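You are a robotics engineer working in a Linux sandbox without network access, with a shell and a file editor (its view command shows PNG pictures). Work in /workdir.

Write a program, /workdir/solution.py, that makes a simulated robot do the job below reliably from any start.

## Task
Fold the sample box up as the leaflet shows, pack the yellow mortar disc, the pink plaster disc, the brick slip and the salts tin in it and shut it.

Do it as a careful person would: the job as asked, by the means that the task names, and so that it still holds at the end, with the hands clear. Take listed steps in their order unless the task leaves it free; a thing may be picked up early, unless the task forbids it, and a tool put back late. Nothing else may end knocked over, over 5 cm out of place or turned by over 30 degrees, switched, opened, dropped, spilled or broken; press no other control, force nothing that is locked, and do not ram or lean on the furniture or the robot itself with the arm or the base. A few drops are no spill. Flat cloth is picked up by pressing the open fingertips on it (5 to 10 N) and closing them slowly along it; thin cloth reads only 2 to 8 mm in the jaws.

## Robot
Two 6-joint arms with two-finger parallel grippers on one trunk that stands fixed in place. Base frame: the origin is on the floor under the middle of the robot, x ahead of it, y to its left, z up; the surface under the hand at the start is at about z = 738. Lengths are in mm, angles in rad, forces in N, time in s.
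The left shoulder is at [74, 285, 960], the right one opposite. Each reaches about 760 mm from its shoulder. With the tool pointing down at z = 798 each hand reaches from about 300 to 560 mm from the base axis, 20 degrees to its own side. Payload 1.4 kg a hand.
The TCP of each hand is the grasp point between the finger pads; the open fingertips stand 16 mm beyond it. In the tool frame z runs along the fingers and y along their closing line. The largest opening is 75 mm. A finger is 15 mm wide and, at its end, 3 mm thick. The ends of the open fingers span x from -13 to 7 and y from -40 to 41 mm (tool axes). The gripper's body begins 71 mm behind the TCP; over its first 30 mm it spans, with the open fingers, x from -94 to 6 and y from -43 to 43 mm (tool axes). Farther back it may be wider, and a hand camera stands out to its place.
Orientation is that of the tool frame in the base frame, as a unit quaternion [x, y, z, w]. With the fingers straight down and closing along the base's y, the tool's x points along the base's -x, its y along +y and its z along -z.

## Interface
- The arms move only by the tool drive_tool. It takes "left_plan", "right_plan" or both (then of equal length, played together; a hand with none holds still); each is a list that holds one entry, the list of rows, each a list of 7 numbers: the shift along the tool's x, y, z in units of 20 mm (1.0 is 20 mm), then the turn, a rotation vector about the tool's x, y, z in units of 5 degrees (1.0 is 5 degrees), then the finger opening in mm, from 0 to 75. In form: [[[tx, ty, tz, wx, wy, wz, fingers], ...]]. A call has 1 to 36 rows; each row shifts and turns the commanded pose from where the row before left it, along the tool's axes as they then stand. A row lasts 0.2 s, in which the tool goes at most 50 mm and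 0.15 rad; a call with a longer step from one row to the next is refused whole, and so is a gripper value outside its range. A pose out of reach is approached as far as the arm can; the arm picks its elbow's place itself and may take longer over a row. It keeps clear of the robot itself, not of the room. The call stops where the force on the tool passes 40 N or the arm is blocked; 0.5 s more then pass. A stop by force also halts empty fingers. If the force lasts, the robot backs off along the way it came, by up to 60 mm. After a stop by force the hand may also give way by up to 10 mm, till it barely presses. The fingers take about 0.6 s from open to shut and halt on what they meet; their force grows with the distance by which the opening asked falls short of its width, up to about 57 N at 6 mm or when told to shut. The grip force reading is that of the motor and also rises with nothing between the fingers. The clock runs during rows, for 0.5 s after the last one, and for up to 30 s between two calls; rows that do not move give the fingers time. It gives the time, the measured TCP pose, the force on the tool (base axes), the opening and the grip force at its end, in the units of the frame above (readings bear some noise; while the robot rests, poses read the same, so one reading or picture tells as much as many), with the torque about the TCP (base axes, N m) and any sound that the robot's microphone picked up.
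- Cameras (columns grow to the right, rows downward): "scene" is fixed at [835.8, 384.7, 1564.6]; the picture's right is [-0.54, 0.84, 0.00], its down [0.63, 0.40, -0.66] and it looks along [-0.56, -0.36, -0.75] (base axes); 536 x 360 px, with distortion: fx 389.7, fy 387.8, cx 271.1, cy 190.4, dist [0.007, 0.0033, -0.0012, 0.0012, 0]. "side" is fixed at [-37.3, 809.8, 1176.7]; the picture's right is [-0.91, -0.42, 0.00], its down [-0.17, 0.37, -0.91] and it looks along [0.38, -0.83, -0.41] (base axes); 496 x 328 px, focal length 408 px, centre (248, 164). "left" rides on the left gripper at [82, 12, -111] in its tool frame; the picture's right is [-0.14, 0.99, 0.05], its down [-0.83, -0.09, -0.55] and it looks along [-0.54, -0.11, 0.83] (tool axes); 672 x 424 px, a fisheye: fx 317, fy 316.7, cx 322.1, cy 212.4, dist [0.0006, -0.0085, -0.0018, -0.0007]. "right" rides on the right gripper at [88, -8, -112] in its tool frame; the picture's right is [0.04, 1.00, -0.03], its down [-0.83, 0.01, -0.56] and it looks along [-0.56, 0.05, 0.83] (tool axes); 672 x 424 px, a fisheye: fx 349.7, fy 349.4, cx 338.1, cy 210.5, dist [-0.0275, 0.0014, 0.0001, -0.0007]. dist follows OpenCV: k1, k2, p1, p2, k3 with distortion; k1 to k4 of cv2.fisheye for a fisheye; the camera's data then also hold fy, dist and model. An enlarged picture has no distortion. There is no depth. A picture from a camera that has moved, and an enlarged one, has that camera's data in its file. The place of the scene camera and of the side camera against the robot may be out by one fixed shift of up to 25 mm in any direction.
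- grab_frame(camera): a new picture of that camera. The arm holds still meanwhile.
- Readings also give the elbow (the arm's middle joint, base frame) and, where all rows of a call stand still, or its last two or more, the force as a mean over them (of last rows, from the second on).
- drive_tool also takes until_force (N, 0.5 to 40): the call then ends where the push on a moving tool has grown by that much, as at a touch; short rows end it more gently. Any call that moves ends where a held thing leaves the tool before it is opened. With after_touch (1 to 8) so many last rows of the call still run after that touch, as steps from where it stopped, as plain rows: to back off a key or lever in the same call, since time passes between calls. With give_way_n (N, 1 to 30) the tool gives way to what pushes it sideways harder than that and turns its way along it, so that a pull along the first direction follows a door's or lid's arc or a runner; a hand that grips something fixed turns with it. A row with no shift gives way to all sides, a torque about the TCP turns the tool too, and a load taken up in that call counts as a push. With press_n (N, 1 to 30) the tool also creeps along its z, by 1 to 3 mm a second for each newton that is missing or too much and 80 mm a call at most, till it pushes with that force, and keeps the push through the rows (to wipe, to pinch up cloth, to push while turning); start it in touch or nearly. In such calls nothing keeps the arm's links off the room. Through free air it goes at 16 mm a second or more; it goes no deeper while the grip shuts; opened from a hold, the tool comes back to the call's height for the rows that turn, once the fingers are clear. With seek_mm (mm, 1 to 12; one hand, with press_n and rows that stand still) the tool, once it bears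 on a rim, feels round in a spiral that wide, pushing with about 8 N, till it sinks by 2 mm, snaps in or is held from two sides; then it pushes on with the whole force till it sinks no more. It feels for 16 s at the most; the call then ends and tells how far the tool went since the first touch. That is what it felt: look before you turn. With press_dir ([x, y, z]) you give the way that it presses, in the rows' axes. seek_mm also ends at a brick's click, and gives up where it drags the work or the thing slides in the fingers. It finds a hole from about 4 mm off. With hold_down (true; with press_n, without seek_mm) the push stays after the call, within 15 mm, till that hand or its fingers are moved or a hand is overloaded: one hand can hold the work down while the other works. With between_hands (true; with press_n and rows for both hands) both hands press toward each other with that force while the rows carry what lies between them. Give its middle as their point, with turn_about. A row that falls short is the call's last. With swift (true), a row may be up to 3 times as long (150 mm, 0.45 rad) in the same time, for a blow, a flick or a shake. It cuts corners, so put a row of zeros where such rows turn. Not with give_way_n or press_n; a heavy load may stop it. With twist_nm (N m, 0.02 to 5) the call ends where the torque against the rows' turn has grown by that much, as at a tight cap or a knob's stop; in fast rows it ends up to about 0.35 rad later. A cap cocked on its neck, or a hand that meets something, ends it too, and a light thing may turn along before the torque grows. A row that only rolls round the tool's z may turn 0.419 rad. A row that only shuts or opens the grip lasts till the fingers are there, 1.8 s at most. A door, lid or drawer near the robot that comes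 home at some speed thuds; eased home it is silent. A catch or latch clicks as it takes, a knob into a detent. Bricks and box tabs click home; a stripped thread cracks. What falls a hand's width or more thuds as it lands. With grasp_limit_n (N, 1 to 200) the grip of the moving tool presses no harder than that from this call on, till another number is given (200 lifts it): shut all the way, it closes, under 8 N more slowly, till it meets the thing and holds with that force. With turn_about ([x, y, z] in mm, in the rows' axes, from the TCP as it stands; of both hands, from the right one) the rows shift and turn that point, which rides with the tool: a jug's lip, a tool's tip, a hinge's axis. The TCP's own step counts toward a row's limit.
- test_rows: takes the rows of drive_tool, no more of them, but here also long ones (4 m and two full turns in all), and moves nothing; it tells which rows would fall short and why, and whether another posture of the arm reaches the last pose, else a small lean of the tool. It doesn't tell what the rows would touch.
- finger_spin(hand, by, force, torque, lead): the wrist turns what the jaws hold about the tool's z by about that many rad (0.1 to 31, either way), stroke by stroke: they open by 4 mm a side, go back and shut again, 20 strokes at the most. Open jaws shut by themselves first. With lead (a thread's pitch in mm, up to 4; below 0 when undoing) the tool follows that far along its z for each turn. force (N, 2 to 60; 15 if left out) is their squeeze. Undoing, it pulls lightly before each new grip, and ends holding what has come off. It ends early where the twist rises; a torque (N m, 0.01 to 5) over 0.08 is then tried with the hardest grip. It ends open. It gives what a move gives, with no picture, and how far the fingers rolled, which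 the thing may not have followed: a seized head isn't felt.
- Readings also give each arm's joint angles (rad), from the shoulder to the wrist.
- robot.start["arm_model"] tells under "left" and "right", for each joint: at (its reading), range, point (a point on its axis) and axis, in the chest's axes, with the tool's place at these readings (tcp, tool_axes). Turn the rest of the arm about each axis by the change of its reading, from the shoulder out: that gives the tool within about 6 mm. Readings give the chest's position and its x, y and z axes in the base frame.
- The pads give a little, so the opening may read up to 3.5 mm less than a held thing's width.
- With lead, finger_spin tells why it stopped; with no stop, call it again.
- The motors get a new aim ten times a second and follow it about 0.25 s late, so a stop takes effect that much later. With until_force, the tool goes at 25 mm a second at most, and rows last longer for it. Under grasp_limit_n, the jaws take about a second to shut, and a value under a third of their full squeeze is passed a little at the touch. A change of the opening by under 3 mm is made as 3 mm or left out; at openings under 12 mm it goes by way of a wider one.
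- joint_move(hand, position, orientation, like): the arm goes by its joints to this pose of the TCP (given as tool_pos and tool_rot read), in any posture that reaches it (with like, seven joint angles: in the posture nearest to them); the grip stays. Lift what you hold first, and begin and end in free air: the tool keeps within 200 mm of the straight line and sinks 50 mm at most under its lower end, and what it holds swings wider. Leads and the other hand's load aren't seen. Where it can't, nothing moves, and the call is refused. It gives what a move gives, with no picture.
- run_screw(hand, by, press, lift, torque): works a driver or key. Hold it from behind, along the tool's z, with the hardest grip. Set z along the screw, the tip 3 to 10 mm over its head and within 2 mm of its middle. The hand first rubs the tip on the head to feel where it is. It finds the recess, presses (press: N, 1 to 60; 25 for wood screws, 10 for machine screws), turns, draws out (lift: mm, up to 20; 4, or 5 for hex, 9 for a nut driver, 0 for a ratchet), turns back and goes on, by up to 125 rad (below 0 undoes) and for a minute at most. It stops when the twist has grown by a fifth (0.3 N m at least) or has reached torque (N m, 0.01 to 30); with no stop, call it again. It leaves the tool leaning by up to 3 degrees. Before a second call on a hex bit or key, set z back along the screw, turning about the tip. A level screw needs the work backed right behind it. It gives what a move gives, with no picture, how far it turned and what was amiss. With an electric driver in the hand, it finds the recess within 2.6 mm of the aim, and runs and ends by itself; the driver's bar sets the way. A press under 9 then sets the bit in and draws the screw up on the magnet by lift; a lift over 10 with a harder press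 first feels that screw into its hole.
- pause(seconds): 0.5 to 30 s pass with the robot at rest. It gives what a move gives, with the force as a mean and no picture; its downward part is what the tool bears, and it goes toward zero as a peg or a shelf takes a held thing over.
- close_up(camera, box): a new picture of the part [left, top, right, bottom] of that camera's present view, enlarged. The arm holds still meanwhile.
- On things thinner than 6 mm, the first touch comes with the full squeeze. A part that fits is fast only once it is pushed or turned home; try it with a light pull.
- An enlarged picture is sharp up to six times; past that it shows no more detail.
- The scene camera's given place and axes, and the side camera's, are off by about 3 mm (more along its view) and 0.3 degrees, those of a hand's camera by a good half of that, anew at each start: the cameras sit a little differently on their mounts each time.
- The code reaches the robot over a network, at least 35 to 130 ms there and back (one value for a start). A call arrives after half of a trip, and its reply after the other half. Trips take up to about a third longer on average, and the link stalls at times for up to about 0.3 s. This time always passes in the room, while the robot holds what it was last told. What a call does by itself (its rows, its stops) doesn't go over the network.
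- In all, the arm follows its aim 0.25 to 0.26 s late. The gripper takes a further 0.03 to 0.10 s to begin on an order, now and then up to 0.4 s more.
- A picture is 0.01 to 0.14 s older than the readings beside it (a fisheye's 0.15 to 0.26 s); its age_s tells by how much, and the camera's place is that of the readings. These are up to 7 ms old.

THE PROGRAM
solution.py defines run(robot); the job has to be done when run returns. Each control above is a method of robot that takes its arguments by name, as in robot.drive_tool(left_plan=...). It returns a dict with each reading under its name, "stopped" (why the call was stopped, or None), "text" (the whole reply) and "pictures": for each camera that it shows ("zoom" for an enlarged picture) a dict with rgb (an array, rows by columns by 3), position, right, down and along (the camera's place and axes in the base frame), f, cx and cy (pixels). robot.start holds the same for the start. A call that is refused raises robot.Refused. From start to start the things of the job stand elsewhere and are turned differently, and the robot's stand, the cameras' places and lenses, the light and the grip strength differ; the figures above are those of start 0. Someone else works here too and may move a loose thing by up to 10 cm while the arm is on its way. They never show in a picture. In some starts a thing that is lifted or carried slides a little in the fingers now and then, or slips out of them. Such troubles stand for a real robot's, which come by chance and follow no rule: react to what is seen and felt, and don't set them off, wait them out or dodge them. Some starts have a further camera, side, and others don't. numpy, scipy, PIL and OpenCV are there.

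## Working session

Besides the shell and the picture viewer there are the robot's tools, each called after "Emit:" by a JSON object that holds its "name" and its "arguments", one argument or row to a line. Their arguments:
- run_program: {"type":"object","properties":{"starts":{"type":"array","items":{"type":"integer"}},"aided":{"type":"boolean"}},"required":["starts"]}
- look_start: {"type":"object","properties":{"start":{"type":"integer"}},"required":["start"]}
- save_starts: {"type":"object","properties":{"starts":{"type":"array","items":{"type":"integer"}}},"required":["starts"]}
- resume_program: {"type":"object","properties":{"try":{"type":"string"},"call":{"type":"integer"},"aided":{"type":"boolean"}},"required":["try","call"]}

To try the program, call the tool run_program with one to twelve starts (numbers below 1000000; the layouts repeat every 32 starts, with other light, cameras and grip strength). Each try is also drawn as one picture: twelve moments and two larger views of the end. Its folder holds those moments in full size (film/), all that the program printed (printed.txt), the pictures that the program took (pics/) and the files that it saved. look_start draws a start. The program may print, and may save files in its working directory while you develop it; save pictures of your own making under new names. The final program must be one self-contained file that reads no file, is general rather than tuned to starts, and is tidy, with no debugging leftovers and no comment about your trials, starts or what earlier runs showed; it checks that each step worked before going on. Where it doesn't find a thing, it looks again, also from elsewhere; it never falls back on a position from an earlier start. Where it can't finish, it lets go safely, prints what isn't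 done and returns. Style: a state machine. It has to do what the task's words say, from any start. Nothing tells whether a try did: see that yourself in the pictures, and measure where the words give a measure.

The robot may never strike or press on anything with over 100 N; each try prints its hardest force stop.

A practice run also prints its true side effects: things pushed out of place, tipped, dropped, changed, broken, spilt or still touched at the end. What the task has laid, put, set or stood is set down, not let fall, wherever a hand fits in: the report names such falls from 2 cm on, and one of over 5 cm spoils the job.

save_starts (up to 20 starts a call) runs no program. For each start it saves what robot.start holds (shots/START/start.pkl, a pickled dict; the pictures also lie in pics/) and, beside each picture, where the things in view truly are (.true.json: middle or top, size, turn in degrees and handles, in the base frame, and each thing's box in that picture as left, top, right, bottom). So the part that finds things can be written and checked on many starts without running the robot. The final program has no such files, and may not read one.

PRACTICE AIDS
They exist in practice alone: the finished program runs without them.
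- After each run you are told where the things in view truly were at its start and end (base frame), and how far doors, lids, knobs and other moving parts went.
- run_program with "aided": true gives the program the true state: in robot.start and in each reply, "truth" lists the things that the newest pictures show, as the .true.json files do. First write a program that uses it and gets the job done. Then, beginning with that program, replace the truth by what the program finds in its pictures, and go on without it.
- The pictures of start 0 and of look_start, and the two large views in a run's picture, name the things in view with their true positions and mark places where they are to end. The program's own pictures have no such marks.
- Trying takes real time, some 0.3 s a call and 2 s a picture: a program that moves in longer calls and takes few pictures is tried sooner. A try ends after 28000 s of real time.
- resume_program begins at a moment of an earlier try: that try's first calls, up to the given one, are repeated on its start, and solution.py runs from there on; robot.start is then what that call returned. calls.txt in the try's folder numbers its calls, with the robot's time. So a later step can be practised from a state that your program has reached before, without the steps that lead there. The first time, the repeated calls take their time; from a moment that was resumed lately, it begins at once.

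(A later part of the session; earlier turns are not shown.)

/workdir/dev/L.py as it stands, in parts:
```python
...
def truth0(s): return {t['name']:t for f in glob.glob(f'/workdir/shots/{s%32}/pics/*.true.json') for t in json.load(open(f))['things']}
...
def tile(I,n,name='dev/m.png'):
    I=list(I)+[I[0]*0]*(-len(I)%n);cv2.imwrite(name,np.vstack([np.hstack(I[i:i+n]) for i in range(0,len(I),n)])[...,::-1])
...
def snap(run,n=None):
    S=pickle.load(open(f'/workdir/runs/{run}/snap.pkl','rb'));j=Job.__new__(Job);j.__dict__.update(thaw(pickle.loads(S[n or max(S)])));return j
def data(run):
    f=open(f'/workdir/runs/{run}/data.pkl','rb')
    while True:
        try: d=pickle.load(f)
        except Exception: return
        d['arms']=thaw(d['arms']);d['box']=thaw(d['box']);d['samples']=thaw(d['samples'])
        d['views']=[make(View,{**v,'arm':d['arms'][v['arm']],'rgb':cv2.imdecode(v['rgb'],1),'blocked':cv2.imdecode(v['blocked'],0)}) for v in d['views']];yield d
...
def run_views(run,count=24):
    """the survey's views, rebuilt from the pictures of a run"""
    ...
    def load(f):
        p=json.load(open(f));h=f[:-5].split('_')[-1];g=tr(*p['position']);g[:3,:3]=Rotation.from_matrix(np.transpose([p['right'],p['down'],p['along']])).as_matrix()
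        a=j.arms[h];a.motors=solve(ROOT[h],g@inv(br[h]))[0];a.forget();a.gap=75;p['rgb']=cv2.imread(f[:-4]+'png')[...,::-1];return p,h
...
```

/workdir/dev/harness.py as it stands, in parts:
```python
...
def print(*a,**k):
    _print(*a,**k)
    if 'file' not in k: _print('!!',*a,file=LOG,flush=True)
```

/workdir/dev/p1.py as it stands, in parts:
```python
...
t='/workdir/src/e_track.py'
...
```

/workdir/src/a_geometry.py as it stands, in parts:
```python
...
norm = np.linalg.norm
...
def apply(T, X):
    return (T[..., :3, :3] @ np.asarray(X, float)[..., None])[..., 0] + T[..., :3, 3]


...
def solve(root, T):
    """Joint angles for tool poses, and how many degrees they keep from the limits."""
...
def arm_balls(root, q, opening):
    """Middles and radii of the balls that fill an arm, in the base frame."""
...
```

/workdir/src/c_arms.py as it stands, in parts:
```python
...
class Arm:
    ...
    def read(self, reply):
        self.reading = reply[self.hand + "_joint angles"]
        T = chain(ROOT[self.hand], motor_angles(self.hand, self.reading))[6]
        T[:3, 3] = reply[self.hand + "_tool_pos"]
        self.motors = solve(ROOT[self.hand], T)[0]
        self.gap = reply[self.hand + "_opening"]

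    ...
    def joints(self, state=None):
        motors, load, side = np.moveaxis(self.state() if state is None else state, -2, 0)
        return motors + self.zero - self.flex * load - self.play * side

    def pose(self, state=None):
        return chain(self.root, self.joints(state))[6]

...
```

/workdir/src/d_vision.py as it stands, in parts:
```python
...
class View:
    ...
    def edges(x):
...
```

View /workdir/dev/m.png

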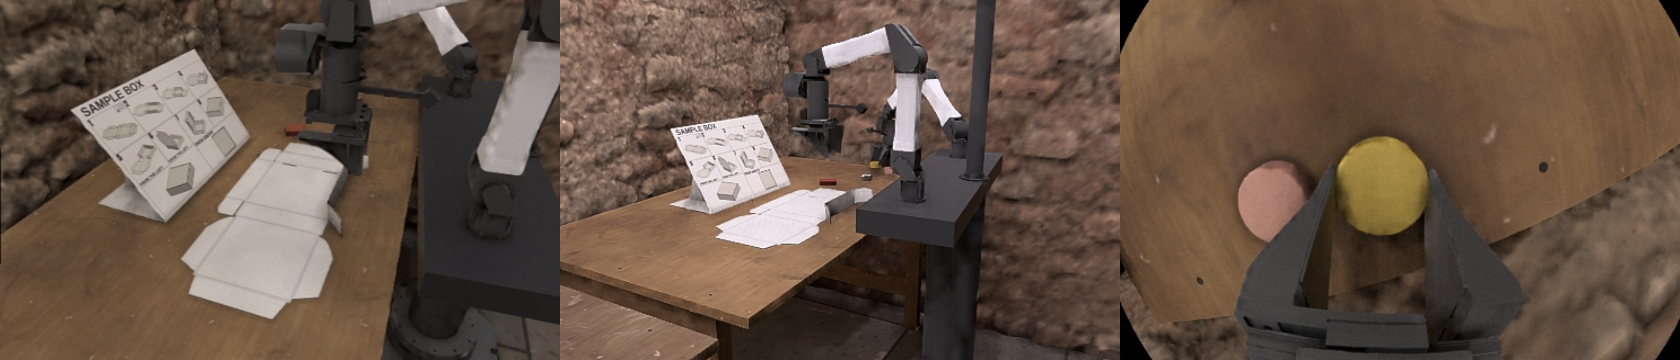

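```bash
cd /workdir; cat > /tmp/e1.py <<'E'
exec(open('/workdir/dev/L.py').read())
j=snap('085_start23',131);a=j.arms['right'];X,r=arm_balls(a.root,a.joints(),45.);e=j.table.edges
d=X[:,:2]@e[1,:2]-e[1,2]-r;k=d.argmin();print('ball',k,len(r),X[k],'beyond',d[k],'along',X[k,:2]@e[0,:2]-e[0,2],np.sort(d)[:5])
E={}
for run in sorted(glob.glob('runs/0[78]*_start*')):
    try: j=snap(run[5:])
    except Exception: continue
    if getattr(j,'table',None): E[int(run.split('start')[1])%32]=(run[5:],j.table.edges,j.table.z)
pickle.dump(E,open('/tmp/edges.pkl','wb'))
for k,(run,e,z) in sorted(E.items()):
    print(k,run,'yaw%.0f'%np.degrees(np.arctan2(e[0,1],e[0,0])),'corner',np.linalg.solve(e[:,:2],e[:,2]).round(),'shoulder',(e[:,:2]@(60,-300)-e[:,2]).round(),end=' | ' if k%2==0 else '\n')
print(sorted({n for k in range(32) for n in truth0(k) if 'sample box' not in n}))
E
python3 /tmp/e1.py
```

```text
ball 53 63 [ 448.6 -584.6  917.1] beyond -91.84770458794878 along 308.33293386267223 [-91.8 -63.8 -61.6 -51.8 -50.6]
0 086_start32 yaw2 corner [ 189. -544.] shoulder [-121.  248.] | 1 086_start33 yaw2 corner [ 206. -466.] shoulder [-138.  173.]
2 086_start34 yaw13 corner [ 378. -436.] shoulder [-279.  204.] | 3 086_start35 yaw14 corner [ 281. -425.] shoulder [-184.  174.]
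5 085_start37 yaw-7 corner [ 112. -568.] shoulder [-84. 260.]
7 072_start7 yaw10 corner [ 232. -387.] shoulder [-155.  114.]
8 072_start8 yaw4 corner [ 252. -430.] shoulder [-183.  142.] | 9 086_start41 yaw-12 corner [ 149. -527.] shoulder [-134.  204.]
10 085_start42 yaw10 corner [ 383. -310.] shoulder [-316.   69.] | 11 085_start43 yaw-0 corner [ 346. -493.] shoulder [-287.  191.]
12 072_start12 yaw4 corner [ 256. -507.] shoulder [-179.  221.] | 13 086_start77 yaw-2 corner [ 233. -406.] shoulder [-177.   98.]
14 086_start46 yaw8 corner [ 392. -455.] shoulder [-307.  200.] | 15 077_start15 yaw-6 corner [ 148. -396.] shoulder [-97.  87.]
16 085_start48 yaw-14 corner [  48. -491.] shoulder [-34. 188.] | 17 086_start49 yaw-6 corner [ 212. -563.] shoulder [-177.  247.]
18 077_start18 yaw3 corner [ 271. -486.] shoulder [-201.  197.] | 19 082_start19 yaw-6 corner [ 270. -584.] shoulder [-237.  262.]
20 087_start52 yaw-7 corner [ 102. -481.] shoulder [-64. 175.] | 21 085_start21 yaw7 corner [ 247. -497.] shoulder [-160.  220.]
22 082_start22 yaw-7 corner [ 193. -396.] shoulder [-144.   80.] | 23 085_start23 yaw-4 corner [ 145. -511.] shoulder [-99. 205.]
24 085_start24 yaw8 corner [ 342. -460.] shoulder [-255.  199.] | 25 082_start25 yaw-15 corner [  95. -432.] shoulder [-67. 120.]
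26 082_start26 yaw9 corner [ 263. -475.] shoulder [-173.  204.] | 27 085_start27 yaw12 corner [ 280. -474.] shoulder [-181.  214.]
28 072_start28 yaw12 corner [ 398. -342.] shoulder [-321.  114.] | 29 086_start61 yaw6 corner [ 274. -417.] shoulder [-199.  140.]
30 082_start30 yaw-14 corner [ 130. -553.] shoulder [-129.  228.] | 31 085_start31 yaw-6 corner [ 147. -565.] shoulder [-116.  254.]
['brick slip', 'pink plaster disc', 'salts tin', 'yellow mortar disc']
```

```bash
cd /workdir; cat > /tmp/e2.py <<'E'
exec(open('/workdir/dev/L.py').read())
from itertools import combinations
E=pickle.load(open('/tmp/edges.pkl','rb'))
sift=cv2.SIFT_create(3000,contrastThreshold=0.01);I=[]
def rays(v,u):
    l=v.lens;K=np.array([[l['f'],0,l['cx']],[0,l['fy'],l['cy']],[0,0,1.]])
    n=cv2.fisheye.undistortPoints(u[None].astype(float),K,np.array(l['dist'],float))[0];d=np.c_[n,np.ones(len(n))];d/=norm(d,axis=1)[:,None]
    return d@v.pose()[:3,:3].T
for lay in (23,10,13,22,25,20,1,29):
    run,e,z=E[lay];run=run.replace('087','086')
    j,V=run_views(run);V=V[:10]+[v for v in V[10:] if v.arm.hand=='right']
    V+=[d['views'][-1] for d in data(run) if d['kind']=='track'][:10]
    Fs=[]
    for v in V:
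        k,ds=sift.detectAndCompute(cv2.createCLAHE(3).apply(cv2.cvtColor(np.ascontiguousarray(v.rgb),cv2.COLOR_RGB2GRAY)),(v.blocked==0).astype(np.uint8));Fs.append((rays(v,np.array([p.pt for p in k])),ds,v.pose()[:3,3]))
    P=[]
    for (ra,da,oa),(rb,db,ob) in combinations(Fs,2):
        if not 50<norm(oa-ob)<400: continue
        M=[(m.queryIdx,m.trainIdx) for m,n in cv2.BFMatcher().knnMatch(da,db,2) if m.distance<.75*n.distance]
        for a,b in M:
            A=np.c_[ra[a],-rb[b]];t=np.linalg.lstsq(A,ob-oa,rcond=None)[0]
            if t.min()>60 and norm(A@t-(ob-oa))<4 and ra[a]@rb[b]<.992: P.append(oa+t[0]*ra[a])
    P=np.array(P);Q=np.c_[P[:,:2]@e[:,:2].T-e[:,2],P[:,2]-z]
    im=np.full((400,330,3),255,np.uint8);px=lambda a,b:(int(80-b/3),int(240-a/3))
    for g in range(-700,800,100): cv2.line(im,px(g,300),px(g,-900),(225,)*3);cv2.line(im,px(-600,g),px(800,g),(225,)*3)
    cv2.line(im,px(0,0),px(800,0),(0,160,0));cv2.line(im,px(0,0),px(0,300),(0,160,0));cv2.circle(im,px(*(e[:,:2]@(60,-300)-e[:,2])),8,(0,0,0))
    for a,b,c in Q:
        if c>-600: cv2.circle(im,px(a,b),1,(255,0,0) if c>20 else (0,0,255) if c<-20 else (0,200,0),-1)
    cv2.putText(im,str(lay),(290,20),0,.6,(0,0,0),2);im[:,-1]=0;im[-1]=0;I.append(im)
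    w=Q[(Q[:,1]<-30)&(Q[:,1]>-250)&(Q[:,2]>-550)];print(lay,len(w),np.percentile(w[:,1],(25,50,75)) if len(w) else '',np.percentile(w[:,0],(2,10,90,98)) if len(w) else '',flush=True)
tile(I,4)
E
time python3 /tmp/e2.py
```

```text
23 4 [-103.8 -100.9  -97.3] [480.2 499.  636.5 647.9]
10 119 [-104.2  -95.4  -90.3] [-60.1 265.7 562.2 852.2]
13 628 [-99.7 -92.2 -84.4] [319.7 411.3 865.8 895.1]
22 231 [-99.  -86.8 -76.5] [296.9 437.9 861.9 894.2]
25 124 [-89.3 -73.3 -55.8] [475.1 636.3 864.4 870.2]
20 411 [-94.6 -83.9 -70.5] [476.5 545.8 858.  871.6]
1 983 [-99.8 -92.1 -85.3] [197.1 325.1 713.9 847.8]
29 678 [-99.5 -91.  -84.5] [206.3 296.5 699.4 853.4]
real	1m11.539s
user	2m0.878s
sys	0m1.848s
```

View /workdir/dev/m.png

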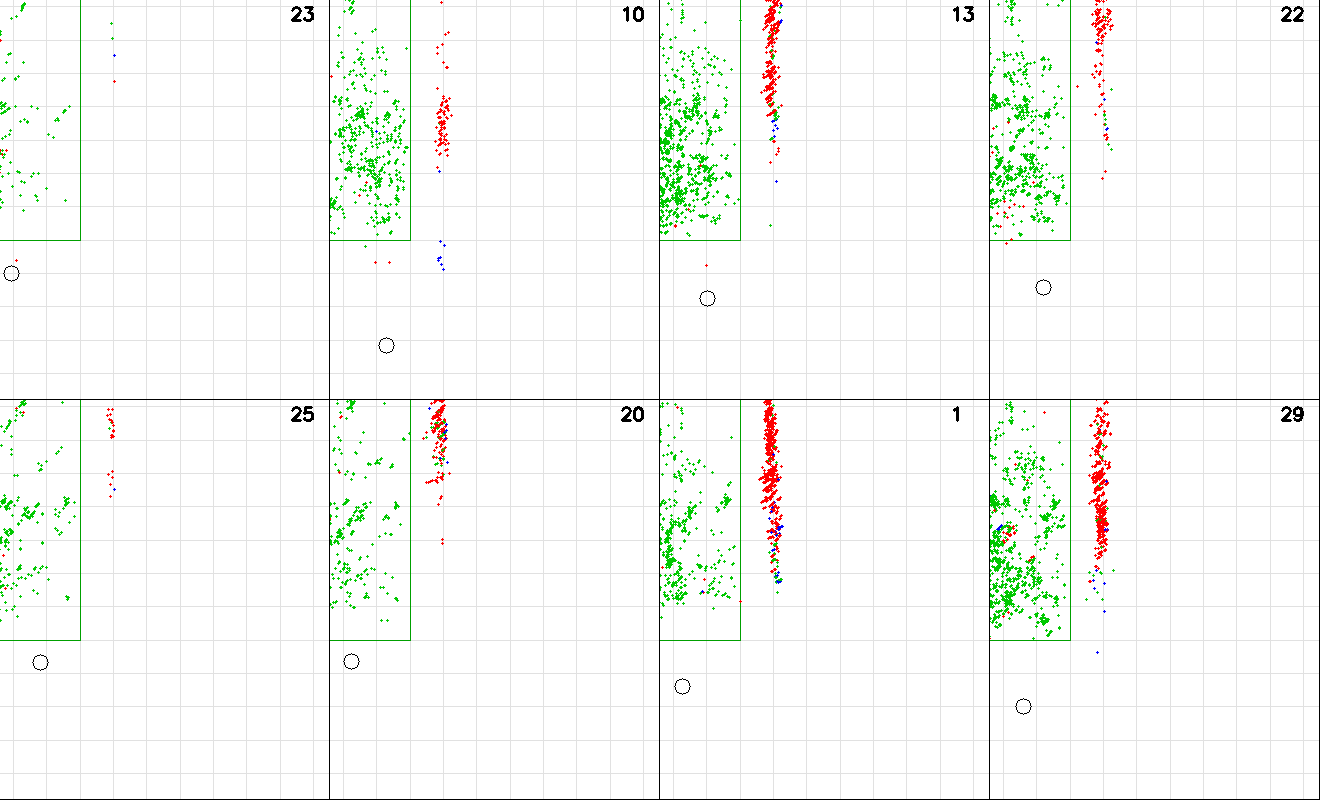

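```bash
cd /workdir; wc -l src/*; cat src/f_bench.py; grep -n "class Table" -A90 src/e_things.py
```

```text
   208 src/a_geometry.py
   148 src/b_box.py
   161 src/c_arms.py
   163 src/d_vision.py
   133 src/e_things.py
   108 src/e_track.py
   185 src/f_bench.py
   409 src/g_plans.py
   181 src/h_watch.py
   200 src/i_carry.py
   329 src/j_fold.py
   166 src/k_job.py
  2391 total
# --------------------------------------------------------------------------
# Moving among the things
# --------------------------------------------------------------------------

Way = namedtuple("Way", "pose opening force", defaults=(None, (0, 0, 0)))


def rest_pose(hand, outward=0.0):
    return ROOT[hand] @ rz(SIDE[hand] * outward) @ at((230, 0, 0), tool(0))


class Bench(Rig):
    """The arms, together with what is known of the things around them."""

    def __init__(self, robot):
        super().__init__(robot)
        self.box = None
        self.table = None
        self.samples = {}
        self.setbacks = 0
        self.random = np.random.default_rng(0)

    def whim(self, count=None):
        """Random costs that grow with each setback in a row, so that a way that fails isn't chosen over and over."""
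        return self.random.uniform(0, 1.5 * max(0, self.setbacks - 1), count)

    def leeway(self, X, radii, trunk_margin=0):
        """The gap between balls and what no step may touch: the trunk and what stands on the table."""
        gap = np.minimum(*(block_distance(X, low, high) for low, high in TRUNK)) - trunk_margin
        if self.table:
            gap = np.minimum(gap, self.table.room(X))
        return (gap - radii).min(-1)

    def distance(self, X, skip=()):
        """How far points are from the card and from the samples."""
        gaps = [sample.distance(X) for sample in self.samples.values()]
        return np.min(gaps + [self.box.distance(apply(inv(self.box.pose), X), skip=skip)], 0)

    def clearance(self, hand, q, opening, alone=False, fingers=0):
        """The gap between an arm, in each of the given postures, and everything else.

        The other arm may be left out, and the fingers may come so much nearer to what they reach down to.
        """
        X, radii = arm_balls(self.arms[hand].root, q, opening)
        gap = X[..., 2] - TABLE_HEIGHT - 60
        if self.box:
            gap = np.minimum(X[..., 2] - self.table.z + fingers * (np.arange(len(radii)) < FINGER_BALLS),
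                             self.distance(X, self.box.flat() if fingers else ()))
        gap = np.minimum((gap - radii).min(-1), self.leeway(X, radii, 10))
        return gap if alone else np.minimum(gap, ball_gap((X, radii), self.arms[OTHER[hand]].balls()) - 3)

    def is_packed(self, name):
        """Whether a sample lies between the box's walls."""
        if name not in self.samples or "front" not in self.box.walls():
            return False
        return (abs(apply(inv(self.box.pose), self.samples[name].pose[:3, 3])[:2]) < (self.box.a, self.box.b - 15)).all()

    def place_box(self, pose):
        """Note a new place of the box, and so of what lies in it."""
        for name in filter(self.is_packed, TINTS):
            self.samples[name] = self.samples[name]._replace(pose=pose @ inv(self.box.pose) @ self.samples[name].pose)
        self.box.pose = pose

    @contextmanager
    def without(self, name):
        """For a while, a sample doesn't count as being in the way."""
        sample = self.samples.pop(name)
        try:
            yield
        finally:
            self.samples[name] = sample

    def route(self, hand, goal, opening):
        """Postures that lead clear of everything from the present one to the goal."""
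        arm = self.arms[hand]

        def gap(q):
            return np.min([self.clearance(hand, q, o) for o in {arm.opening, opening}], 0)

        def tips(q):
            return apply(chain(arm.root, q)[6], TIP)

        def needed(q):
            away = norm(tips(q)[:, None] - tips(ends), axis=-1) + abs(q[:, None] - ends).max(-1)
            return np.minimum(14, (end_gaps - 2 + 0.08 * away).min(1))

        def steps(a, b):
            return np.linspace(a, b, int((abs(b - a) / (4, 3, 3, 6, 6, 8)).max()) + 2)[1:]

        ends = np.array([arm.aim, goal])
        end_gaps, nodes, known = gap(ends), ends, {}
        for spread in (0, 8, 15, 25, 40):
            if spread:
                raised = [tr(0, 0, z) @ T for T in chain(arm.root, ends)[6] for z in (4 * spread, 6 * spread)]
                more = solve(arm.root, np.array(raised + [rest_pose(hand)]))[0]
                mixed = self.random.dirichlet([0.3] * len(more), 50) @ more + self.random.normal(0, spread, (50, 6))
                more = np.clip(np.vstack([more, mixed]), LOW + 8, HIGH - 8)
                nodes = np.vstack([nodes, more[gap(more) > needed(more)]])
            cost = norm((nodes[:, None] - nodes) * (2, 2, 2, 1, 1, 0.5), axis=-1) + 5
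            for _ in range(80):
                before = dijkstra(cost, indices=1, return_predecessors=True)[1]
                if before[0] < 0:
                    break
                legs, i = [], 0
                while i != 1:
                    legs.append((i, before[i]))
                    i = before[i]
                for i, j in legs:
                    if (i, j) not in known:
                        q = steps(nodes[i], nodes[j])
                        known[i, j] = (gap(q) > needed(q)).all()
                    if not known[i, j]:
                        cost[i, j] = cost[j, i] = np.inf
                if all(known[leg] for leg in legs):
                    return np.vstack([steps(nodes[i], nodes[j]) for i, j in legs])
        raise Trouble(f"the {hand} hand finds no clear way")

    def travel(self, hand, pose, opening=None):
        """Go through free air to a pose of the base frame."""
        arm = self.arms[hand]
        opening = arm.opening if opening is None else opening
        self.regain(hand)
        goal, margin = arm.reach(pose)
        if margin < -1:
            raise Trouble(f"the {hand} hand can't reach its place")
        joints = self.route(hand, goal, opening)
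        self.play({hand: Track(joints, np.full(len(joints), opening), np.zeros_like(joints))})

    def torque(self, hand, q, force, point=TIP):
        frames = chain(self.arms[hand].root, q)
        return (levers(frames, apply(frames[6], point)) @ force[..., None])[..., 0]

    def move(self, ways, step=20, rows=1, hold=0, point=TIP, **options):
        """Lead a point of each tool straight through ways of the box frame, by steps of at most so many mm."""
        last = {hand: Way(self.aimed(hand), self.arms[hand].opening, self.arms[hand].force) for hand in ways}
        paths = {hand: [] for hand in ways}
        for k in range(max(map(len, ways.values()))):
            goals = {hand: ways[hand][min(k, len(ways[hand]) - 1)] for hand in ways}
            count = rows
            for hand, goal in goals.items():
                change = inv(last[hand].pose) @ goal.pose
                count = max(count, norm(change[:3, 3]) / step, norm(turn_of(change)) / min(6, step / 2),
                            norm(np.subtract(goal.force, last[hand].force)) / 4)
            shares = np.linspace(0, 1, int(count + 0.9) + 1)[1:]
            for hand, goal in goals.items():
                goal = goal._replace(opening=last[hand].opening) if goal.opening is None else goal
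                paths[hand] += [Way(T, goal.opening, t * np.array(goal.force) + (1 - t) * np.array(last[hand].force))
                                for T, t in zip(between(last[hand].pose, goal.pose, shares, point), shares)]
                last[hand] = goal
        tracks = {}
        for hand, path in paths.items():
            poses, openings, forces = map(np.array, zip(*path, *path[-1:] * hold))
            joints, margin = solve(self.arms[hand].root, self.box.pose @ poses)
            if margin.min() < -6:
                raise Trouble(f"the {hand} hand can't follow its way")
            tracks[hand] = Track(joints, openings, self.torque(hand, joints, forces @ self.box.pose[:3, :3].T, point))
            self.arms[hand].force = forces[-1]
        self.play(tracks, **options)

    def rise(self, hand):
        """Take the force off and lift the fingers straight up, above the walls or as far as the arm reaches."""
        here = self.aimed(hand)
        top = max(self.box.H + 25, apply(here, TIP)[2] + 40)
        poses = between(here, raised(here, top), np.linspace(0, 1, 5))
        margins = self.arms[hand].reach(self.box.pose @ poses)[1]
        self.move({hand: [Way(here)] + [Way(T) for T, margin in zip(poses[1:], margins[1:]) if margin > -1]})

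    def let_go(self, hand):
        """Give up whatever a hand presses or holds, and lift it."""
        arm = self.arms[hand]
        if self.box:
            opening = min(75, arm.gap + 15) if arm.gap > arm.opening + 1 else arm.opening
            with suppress(Trouble):
                self.move({hand: [Way(inv(self.box.pose) @ arm.pose(), opening)]}, hold=2, grasp_limit_n=200)
                self.rise(hand)

    def aimed(self, hand):
        """The pose in the box frame that a hand was last sent to."""
        return inv(self.box.pose) @ chain(self.arms[hand].root, self.arms[hand].aim)[6]

    def where(self, hand, point=TIP):
        """Where in the box frame a point of the tool has got to."""
        return apply(inv(self.box.pose) @ self.arms[hand].pose(), point)


16:class Table:
17-    """The table's near and right edges, and what stands on it behind the blank."""
18-    CELL, TALL = 5, 290
19-    XS, YS = np.arange(100, 950, CELL), np.arange(-750, 800, CELL)
20-
21-    def __init__(self, views, box):
22-        self.z = box.pose[2, 3] - HALF
23-        grid = level_grid(self.XS, self.YS, self.z)
24-        from_card = box.distance(apply(inv(box.pose), grid))
25-        looks = bare = brightening = 0
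26-        for hand in HANDS:
27-            plans = [view.plan(grid, 1.5) for view in views if view.arm.hand == hand]
28-            top = np.median(np.vstack([colours[seen & (abs(from_card - 60) < 45)] for colours, seen in plans]), 0)
29-            for colours, seen in plans:
30-                looks = looks + seen
31-                bare = bare + (seen & (norm(tint(colours - top), axis=-1) < 0.11) & (colours[..., 2] < top[2] + 0.3)
32-                               | seen & ((colours - top) @ (1, 0, -1) > 0))
33-                slope = slopes(colours, seen & (from_card > 10)).mean(-1)
34-                brightening = brightening + slope * abs(slope) / (abs(slope) ** 2 + 0.05 ** 2)
35-        self.edges = self.find_edges(grid[..., :2], brightening)
36-        strange = (bare < 0.3 * looks + 0.1) & (from_card > 8) & (self.inside(grid) > 60) & (grid[..., 0] > 420)
37-        strange = cv2.morphologyEx(cv2.medianBlur(strange.astype(np.uint8), 5), cv2.MORPH_CLOSE, np.ones((3, 3)))
38-        core = cv2.morphologyEx(strange, cv2.MORPH_OPEN, cv2.getStructuringElement(cv2.MORPH_ELLIPSE, (21, 21)))
39-        standing = strange & (cv2.distanceTransform(1 - core, cv2.DIST_L2, 5) < 7)
40-        self.free = self.CELL * np.minimum(cv2.distanceTransform(1 - standing, cv2.DIST_L2, 5), 200)
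41-
42-    @staticmethod
43-    def find_edges(places, brightening):
44-        """The two lines at right angles across which it gets brighter most: rows of inward normal and offset."""
45-        best, edges = -np.inf, None
46-        for yaw in np.arange(-25, 25.1, 0.5):
47-            normals, total, offsets = rz(yaw)[:2, :2].T, 0, []
48-            for normal, part in zip(normals, (places[..., 0] < 450, places[..., 1] < -150)):
49-                votes, bounds = np.histogram(places[part] @ normal, 400, (-1000, 1000),
50-                                             weights=(brightening[part] / complex(*normal)).real)
51-                votes = votes[1:] + votes[:-1]
52-                total += votes.max()
53-                offsets.append(bounds[votes.argmax() + 1])
54-            if total > best:
55-                best, edges = total, np.c_[normals, offsets]
56-        return edges
57-
58-    def inside(self, X):
59-        """How far points lie within the table's edges."""
60-        return (X[..., :2] @ self.edges[:, :2].T - self.edges[:, 2]).min(-1)
61-
62-    def room(self, X):
63-        """How far points are from what stands on the table."""
64-        cells = (X[..., :2] - (self.XS[0], self.YS[0])) / self.CELL
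65-        beside = map_coordinates(self.free, cells.reshape(-1, 2).T, order=1, mode="nearest").reshape(X.shape[:-1])
66-        return np.hypot(beside, np.maximum(X[..., 2] - self.z - self.TALL, 0))
67-
68-
69-BRICK = "brick slip"
70-TINTS = {"yellow mortar disc": (0.15, -0.5), "pink plaster disc": (0.25, -0.05), BRICK: (0.58, -0.3), "salts tin": (0, 0)}
71-SAMPLE_HEIGHT = 18.5
72-
73-
74-class Sample(namedtuple("Sample", "pose half radius")):
75-    """A flat block with rounded corners; its pose lies in the middle of its top."""
76-
77-    def distance(self, X):
78-        Y = apply(inv(self.pose), X)
79-        beside = block_distance(Y[..., :2], -self.half, self.half) - self.radius
80-        return np.where(Y[..., 2] > 0, np.hypot(np.maximum(beside, 0), Y[..., 2]), beside)
81-
82-    def outline(self):
83-        """Points round the top, from its middle, and the normals there, as complex numbers."""
84-        if self.radius:
85-            normals = np.exp(2j * np.pi * np.arange(48) / 48)
86-            return self.radius * normals, normals
87-        normals = np.repeat([1, 1j, -1, -1j], 12)
88-        points = normals * (1 + 1j * np.tile(np.linspace(-0.9, 0.9, 12), 4))
89-        turn = complex(*self.pose[:2, 0])
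90-        return turn * (points.real * self.half[0] + 1j * points.imag * self.half[1]), turn * normals
91-
92-    def foot(self):
93-        """Points round the bottom, in the base frame."""
94-        points = self.outline()[0]
95-        return self.pose[:3, 3] + np.c_[points.real, points.imag, np.full(len(points), -SAMPLE_HEIGHT)]
96-
97-
98-def find_samples(views, names, low, high, table, cell=1.6):
99-    """Those of the named samples that the pictures show on the table between two corners."""
100-    grid = level_grid(np.arange(low[0] - 50, high[0] + 50, cell), np.arange(low[1] - 50, high[1] + 50, cell),
101-                      table.z + SAMPLE_HEIGHT)
102-    weights, hue, grain = 1e-3, 0, 0
103-    for view in views:
104-        colours, seen = view.plan(grid, 1.0)
105-        weight = seen * (300 / norm(grid - view.pose()[:3, 3], axis=-1)) ** 3
106-        square = (slopes(colours, seen) ** 2).mean(-1)
```

```bash
cd /workdir; cat src/c_arms.py; cat dev/harness.py; cat /tmp/p21.py; grep -n "\.room(" src/*
```

```text
# --------------------------------------------------------------------------
# The arms' control
# --------------------------------------------------------------------------

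Track = namedtuple("Track", "joints opening torque")
FRICTION = np.array([0.24, 0.1, 0.48, 0.36, 0.55, 0.42])
FRICTION_BY_LOAD = np.array([0, 0.075, 0, 0.25, 0, 0])
SERVO_GIVE = np.degrees(1 / np.array([80, 80, 80, 10, 10, 10]))
# A command that is turned much farther than this from the tool makes the arm count as blocked.
BLOCKING_TURN = 37.0
# Rows: the joints' zero, their flex and their play, then the poses of the arm's root and of its camera.
FLAW_MEAN = np.array([[0] * 6, [0.04] * 3 + [0.23] * 3, [0.14] * 6, [0, 0, 0, 0, -0.9, 0], [0] * 6])
FLAW_SPREAD = np.array([[1, 0.6, 0.6, 2.5, 2.5, 3], [0.02] * 3 + [0.1] * 3, [0.05] * 6,
                        [5, 4, 3, 0.15, 0.4, 0.1], [1.7, 1.7, 3, 0.17, 0.17, 0.17]])


def posture(motors, load, torque, lead):
    """What decides the true joint angles: the motors' angles, their load and the side on which the play lies."""
    weight = weight_torques(chain(np.eye(4), motors))
    return np.stack([motors, weight + load, np.tanh((weight + torque) / 0.1 + lead)], -2)


class Arm:
    """One arm: what it was told, what its motors read and where it truly is."""

    def __init__(self, hand, reply):
        self.hand = hand
        self.calibrate(np.zeros(30))
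        self.read(reply)
        self.opening = float(np.clip(self.gap, 0, 75))
        self.forget()
        self.adrift = False

    def calibrate(self, flaws):
        self.flaws = flaws
        self.zero, self.flex, self.play, root, mount = FLAW_MEAN + FLAW_SPREAD * flaws.reshape(5, 6)
        self.root, self.mount = ROOT[self.hand] @ rigid(root), rigid(mount)

    def read(self, reply):
        self.reading = reply[self.hand + "_joint angles"]
        T = chain(ROOT[self.hand], motor_angles(self.hand, self.reading))[6]
        T[:3, 3] = reply[self.hand + "_tool_pos"]
        self.motors = solve(ROOT[self.hand], T)[0]
        self.gap = reply[self.hand + "_opening"]

    def forget(self):
        """Take the present posture as the one commanded."""
        self.command = self.motors
        self.lead, self.torque, self.force = np.zeros(6), np.zeros(6), np.zeros(3)
        self.adrift = True
        self.aim = self.joints()

    def state(self):
        return posture(self.motors, (self.command - self.motors) / SERVO_GIVE, self.torque, self.lead)

    def joints(self, state=None):
        motors, load, side = np.moveaxis(self.state() if state is None else state, -2, 0)
        return motors + self.zero - self.flex * load - self.play * side

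    def pose(self, state=None):
        return chain(self.root, self.joints(state))[6]

    def commands(self, track):
        """Motor commands that make up for the flaws, lead each joint by its friction and yield the torques."""
        leads, lead = [], self.lead
        for step in np.diff(track.joints, axis=0, prepend=[self.aim]):
            lead = np.clip(lead + step / 0.12, -1, 1)
            leads.append(lead)
        weight = weight_torques(chain(self.root, track.joints))
        ahead = (FRICTION + FRICTION_BY_LOAD * abs(weight)) * leads + SERVO_GIVE * track.torque
        error = self.joints(posture(track.joints, ahead / SERVO_GIVE, track.torque, leads)) - track.joints
        return track.joints - error + ahead, leads

    def reach(self, T, torque=0.0):
        """Joint angles for true tool poses, and how many degrees motors and commands keep from their limits."""
        q, margin = solve(self.root, T)
        motors = q - self.zero
        ahead = SERVO_GIVE * torque + 0 * q
        turn = np.hypot(ahead[..., 1:4].sum(-1), ahead[..., 4])
        bend = np.minimum(q, motors + ahead)[..., 2] + 64
        return q, np.min([margin + 3, spare(motors) - 1, spare(motors + ahead) - 1, 2 * (BLOCKING_TURN - turn), bend / 2], 0)

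    def balls(self):
        return arm_balls(self.root, self.aim, self.opening)


class Rig:
    """Both arms and the calls that move them."""

    def __init__(self, robot):
        self.robot = robot
        self.arms = {hand: Arm(hand, robot.start) for hand in HANDS}
        self.heard = ""

    def call(self, name, **arguments):
        try:
            reply = getattr(self.robot, name)(**arguments)
        except self.robot.Refused as refusal:
            raise Trouble(f"{name} was refused: {refusal}")
        if "left_tool_pos" in reply:
            for arm in self.arms.values():
                arm.read(reply)
        self.heard += str(reply.get("heard", ""))
        return reply

    def play(self, tracks, loose=False, **options):
        """Drive the arms through tracks of equal length; if loose, the card may slip out of the fingers meanwhile."""
        told, leads, poses = {}, {}, {}
        parts = 1
        for hand, track in tracks.items():
            told[hand], leads[hand] = self.arms[hand].commands(track)
            if spare(told[hand]).min() < -1.5:
                raise Trouble(f"the {hand} arm would pass a joint limit")
            told[hand] = np.clip(told[hand], LOW + 0.2, HIGH - 0.2)
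            poses[hand] = chain(ROOT[hand], np.vstack([self.arms[hand].command, told[hand]]))[6]
            steps = inv(poses[hand][:-1]) @ poses[hand][1:]
            parts = np.maximum(parts, np.ceil(np.maximum(norm(steps[:, :3, 3], axis=1) / 46,
                                                         norm(turn_of(steps), axis=1) / 8.2))).astype(int)
        index = np.repeat(np.arange(len(parts)), parts)
        rows = {}
        for hand, P in poses.items():
            P = np.vstack([P[:1]] + [between(A, B, np.arange(1, n + 1) / n, (0, 0, 0)) for A, B, n in zip(P, P[1:], parts)])
            steps = inv(P[:-1]) @ P[1:]
            rows[hand] = np.c_[steps[:, :3, 3] / 20, turn_of(steps) / 5, tracks[hand].opening[index]]
        for first in range(0, len(index), 36):
            reply = self.call("drive_tool", **{hand + "_plan": [r[first:first + 36].tolist()] for hand, r in rows.items()},
                              **options)
            k = index[first:first + 36][-1]
            for hand, track in tracks.items():
                arm = self.arms[hand]
                arm.command, arm.lead = told[hand][k], leads[hand][k]
                arm.aim, arm.opening, arm.torque = (part[k] for part in track)
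            if reply["stopped"]:
                aims = {hand: (arm.aim, arm.opening, arm.torque) for hand, arm in self.arms.items()}
                for arm in self.arms.values():
                    arm.forget()
                if not (loose and "held thing left" in reply["stopped"]):
                    raise Trouble(reply["stopped"])
                self.play({hand: Track(*(np.array([part] * 3) for part in aim)) for hand, aim in aims.items()}, loose)
            for hand in tracks:
                if f"{hand} hand out of reach" in reply["text"]:
                    self.arms[hand].adrift = True
                    raise Trouble(f"the {hand} hand fell short of its way")

    def regain(self, hand):
        """After a stop the commanded pose isn't known exactly: command the present one anew."""
        arm = self.arms[hand]
        if arm.adrift:
            motors = np.clip(arm.motors, LOW + 1, HIGH - 1)
            T = chain(ROOT[hand], motors)[6]
            self.call("joint_move", hand=hand, position=T[:3, 3].tolist(), like=list(arm.reading),
                      orientation=Rotation.from_matrix(T[:3, :3]).as_quat().tolist())
            arm.forget()
            arm.command, arm.adrift = motors, False

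    def look(self, hands=HANDS):
        """Pictures from the hands' cameras, once the arms are at rest."""
        self.call("pause", seconds=0.5)
        return [View(self.call("grab_frame", camera=hand)["pictures"][hand], hand, self.arms) for hand in hands]



# ---- dev harness
import pickle,time,traceback,os,sys
np.set_printoptions(precision=1,suppress=True,linewidth=250)
NAMES={'left side':'sideL','right side':'sideR','left front ear':'front earL','right front ear':'front earR','left back ear':'back earL','right back ear':'back earR','front wall':'front','wall top':'top','inner wall':'inner','back wall':'back','lid':'lid','lid flap':'flap','left lid wing':'wingL','right lid wing':'wingR'}
def short(n): return n.replace('front ear','fe').replace('back ear','be')
def freeze(o):
    if isinstance(o,tuple) and hasattr(o,'_fields'): return ('@nt',type(o).__name__,[freeze(x) for x in o])
    if isinstance(o,(Arm,Box,Table)): return ('@ob',type(o).__name__,freeze(o.__dict__))
    if type(o) is dict: return {k:freeze(v) for k,v in o.items()}
    return o
def thaw(o):
    if type(o) is tuple and len(o)==3 and isinstance(o[0],str) and o[0]=='@nt': return globals()[o[1]](*[thaw(x) for x in o[2]])
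    if type(o) is tuple and len(o)==3 and isinstance(o[0],str) and o[0]=='@ob':
        c=globals()[o[1]];d=thaw(o[2])
        if c is Box: x=Box(d['size'],d['pose']);x.angles=dict(d['angles']);return x
        x=c.__new__(c);x.__dict__.update(d);return x
    if type(o) is dict: return {k:thaw(v) for k,v in o.items()}
    return o
LAST={}
def _spy(f,k,g):
    def h(*a): r=f(*a);LAST[k]=g(r);return r
    return h
match_place=_spy(match_place,'q',lambda r:(r[1].sum(),np.count_nonzero(r[1])));match_folds=_spy(match_folds,'f',lambda r:r[1][0])
class Debug(Job):
    n=0;G=None
    def setup(s): s.truth={};s.ang={};s.shown={};s.fresh=set()
    def call(s,name,**kw):
        r=Job.call(s,name,**kw);s.n+=1
        for t in r.get('truth',[]):
            s.truth[t['name']]=t
            if t['name'][11:] in NAMES: s.ang[NAMES[t['name'][11:]]]=t['now'];s.fresh.add(NAMES[t['name'][11:]])
            else: s.fresh.add(t['name'])
        if 'out of reach' in r.get('text','') and name=='drive_tool': s.log('TEXT',r['text'][:300].split('\n')[0],*[a.motors.round() for a in s.arms.values()])
        if r.get('heard'): s.log('heard',r['heard'])
        s.clock=r.get('clock',getattr(s,'clock',0));return r
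    def log(s,*a): print(s.n,*a,file=LOG,flush=True)
    def tpose(s):
        t=s.truth['sample box'];c=np.array(t['centre']);yaw=t['yaw']
        return tr(*c)@rz(yaw)
    def changes(s):
        d=' '.join(f'{short(k)}={v:.0f}' for k,v in s.ang.items() if abs(v-s.shown.get(k,0))>1.5);s.shown.update({k:v for k,v in s.ang.items() if abs(v-s.shown.get(k,0))>1.5})
        if s.G is not None:
            E=inv(s.box.pose)@s.G@s.tpose();e=np.r_[E[:2,3],yaw_of(E)]
            if abs(e).max()>3: d+=f' box{e.round()}'
            if s.truth['sample box']['tilt']>2: d+=f" tilt{s.truth['sample box']['tilt']}"
        return d
    def move(s,ways,**kw):
        try: Job.move(s,ways,**kw)
        finally:
            f=sys._getframe(1)
            if f.f_code.co_name in WATCH:
                for h in ([*ways][:1] if not CAMS else CAMS): s.call('grab_frame',camera=h)
            s.log(f' {f.f_code.co_name}+{f.f_lineno-f.f_code.co_firstlineno}',*[f'{h[0]}{s.where(h,kw.get("point",TIP)).round().astype(int)} e{(s.where(h)-apply(s.aimed(h),TIP)).round().astype(int)} o{s.arms[h].gap:.0f}' for h in ways],s.changes())
    def plan(s,step,**kw):
        t=time.time();p=Job.plan(s,step,**kw);s.log(f'plan {p.worth:.1f} {p.work.hand}',p.pose[:2,3].round(),round(yaw_of(p.pose)),'here' if p.pose is s.box.pose else 'MOVE',f'{time.time()-t:.0f}s');return p
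    def fit_blank(s,*a):
        Job.fit_blank(s,*a)
        s.log('size',s.box.size,s.box.pose[:3,3],round(yaw_of(s.box.pose)),{k[:5]:v.pose[:2,3].round() for k,v in s.samples.items()})
        if 'sample box' in s.truth: s.G=s.box.pose@inv(s.tpose())
    def look(s,hands=HANDS):
        s.call('pause',seconds=0.5);s.fresh=set()
        return [View(s.call('grab_frame',camera=h)['pictures'][h],h,s.arms) for h in hands]
    def keep(s,kind,views,**kw):
        V=[{**{k:v.__dict__[k] for k in ('state','lens','bracket')},'arm':v.arm.hand,'rgb':cv2.imencode('.jpg',v.rgb,[1,97])[1],'blocked':cv2.imencode('.png',v.blocked)[1]} for v in views]
        pickle.dump(dict(kind=kind,n=s.n,views=V,arms=freeze(s.arms),box=freeze(s.box),samples=freeze(s.samples),ang=dict(s.ang),fresh=set(s.fresh),G=s.G,truth=dict(s.truth),**kw),DATA);DATA.flush()
    def locate(s,sights,names,reach,**kw):
        r=Job.locate(s,sights,names,reach,**kw);s.quality=LAST["q"]
        if reach==16: s.log("glance",None if r is None else r.round(),"q%.2f"%(s.quality[0]/(s.quality[1]+1)),s.changes())
        return r
    def track(s,views,names,reach,along=0):
        if names and s.G is not None and set(names)-s.fresh:
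            for c in ('scene','side'):
                with suppress(Trouble): s.call('grab_frame',camera=c)
        s.keep('track',views,names=names,reach=reach);s.folds={}
        ok=Job.track(s,views,names,reach,along);s.folds=LAST.pop("f",{})
        s.log('track' if ok else 'LOST',s.box.pose[:2,3].round(),round(yaw_of(s.box.pose)),'q%.2f/%d'%(s.quality[0]/(s.quality[1]+1),s.quality[1]),*[f'{short(k)}:{v:.0f}'+(f'/{s.ang[k]:.0f}' if k in s.fresh else '')+(f'({s.folds[k][1]:.0f})' if k in s.folds else '') for k,v in s.box.angles.items() if k in names or k in s.fresh and abs(v-s.ang[k])>7],'|',s.changes())
        if CHEAT:
            bad={k:v for k,v in s.ang.items() if k in s.fresh and abs(v-s.box.angles[k])>12};P=s.G@s.tpose()
            if bad or not ok or norm((P-s.box.pose)[:2,3])>8: s.log('CHEAT',bad);s.place_box(tr(*P[:2,3],s.box.pose[2,3])@rz(yaw_of(P)));s.box.angles.update(bad);ok=True
        return ok
    def samples_in(s,views,names,middle,reach):
        if len(views)<5: s.keep('samples',views,names=list(names),middle=middle,reach=reach)
        f=Job.samples_in(s,views,names,middle,reach)
        s.log('samples',*[f"{k[:5]} {f[k].pose[:2,3].round() if k in f else None}"+(f"/{apply(s.G,s.truth[k]['centre'])[:2].round()}" if k in s.truth and s.G is not None else '') for k in names]);return f
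def run(robot):
    global LOG,DATA
    LOG=open('log.txt','w');DATA=open('data.pkl','wb');S={};j=Debug(robot);j.setup();t0=time.time()
    if RESUME:
        j.__dict__.update(thaw(pickle.loads(pickle.load(open(f'/workdir/runs/{RESUME[0]}/snap.pkl','rb'))[RESUME[1]])));j.tries=Counter();exec(FIX)
    try:
        if 'EXP' in globals(): EXP(j)
        while j.state not in ('done',*UNTIL) and time.time()-t0<LIMIT:
            S[j.n]=pickle.dumps(freeze({k:v for k,v in j.__dict__.items() if k!='robot'}));pickle.dump(S,open('snap.pkl','wb'))
            j.state=='check' or j.log(f'=== {j.state} t={getattr(j,"clock",0):.0f} real={time.time()-t0:.0f}');j.advance()
            if j.tries['recovering']>=MAXREC and j.state!='recover': break
    except Exception: print(repr(sys.exc_info()[1])[:200],[f'{f.name}:{f.lineno}' for f in traceback.extract_tb(sys.exc_info()[2])][2:])
    j.log('END',{short(k):round(v) for k,v in j.ang.items()})
    print(j.n,j.state,f'real={time.time()-t0:.0f}',dict((k[-12:],v) for k,v in j.tries.items() if v>1))
_print=print
def print(*a,**k):
    _print(*a,**k)
    if 'file' not in k: _print('!!',*a,file=LOG,flush=True)
exec(open('/workdir/dev/L.py').read())
j=snap('077_start21',69);b=j.box
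print(j.table.edges, b.pose[:3,3], j.ease(b.pose[None]))
for nm in ('sideL','sideR'):
  step=flange_step(b,nm);fits=j.fits(step);print(nm)
  for x in (313,340,370,400,430,460,490):
        row=[];ok=0
        for y in range(-125,230,50):
            P=tr(x,y,b.pose[2,3])@rz(yaw_of(b.pose));e=j.ease(P[None])[0]
            r=''
            for (w,h),(wf,hf) in zip(step,fits):
                r+=(w.hand[0].upper() if j.rate(w,P,wf) else '-')+(h.hand[0] if j.rate(h,P,hf) else '-')
            p=j.plan_at(step,fits,P);ok|='L' in r or 'R' in r
            row.append(f'{r}{min(e,99):4.0f}'+(f'{p.worth:5.1f}' if p else '     '))
        print(x,*row,sep='|')
j2,V=run_views('077_start21');tile([mosaic(V,j2.box,j2.table,j2.samples)],1)
src/e_things.py:111:    within &= (table.inside(grid) > 0) & (table.room(grid) > 10)
src/f_bench.py:31:            gap = np.minimum(gap, self.table.room(X))
src/g_plans.py:344:        return np.min([self.table.room(rim).min(1) - 12, self.table.inside(floor).min(1) + 25,
src/g_plans.py:387:            room = self.table.room(apply(poses[:, None, None, None], parts)).min((-1, -2))
src/i_carry.py:119:        spots = spots[(self.table.inside(spots) > 55) & (self.table.room(spots) > 80)]
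src/i_carry.py:160:                                 if self.table.inside(place + shift) > 45 and self.table.room(place + shift) > 35]):
```

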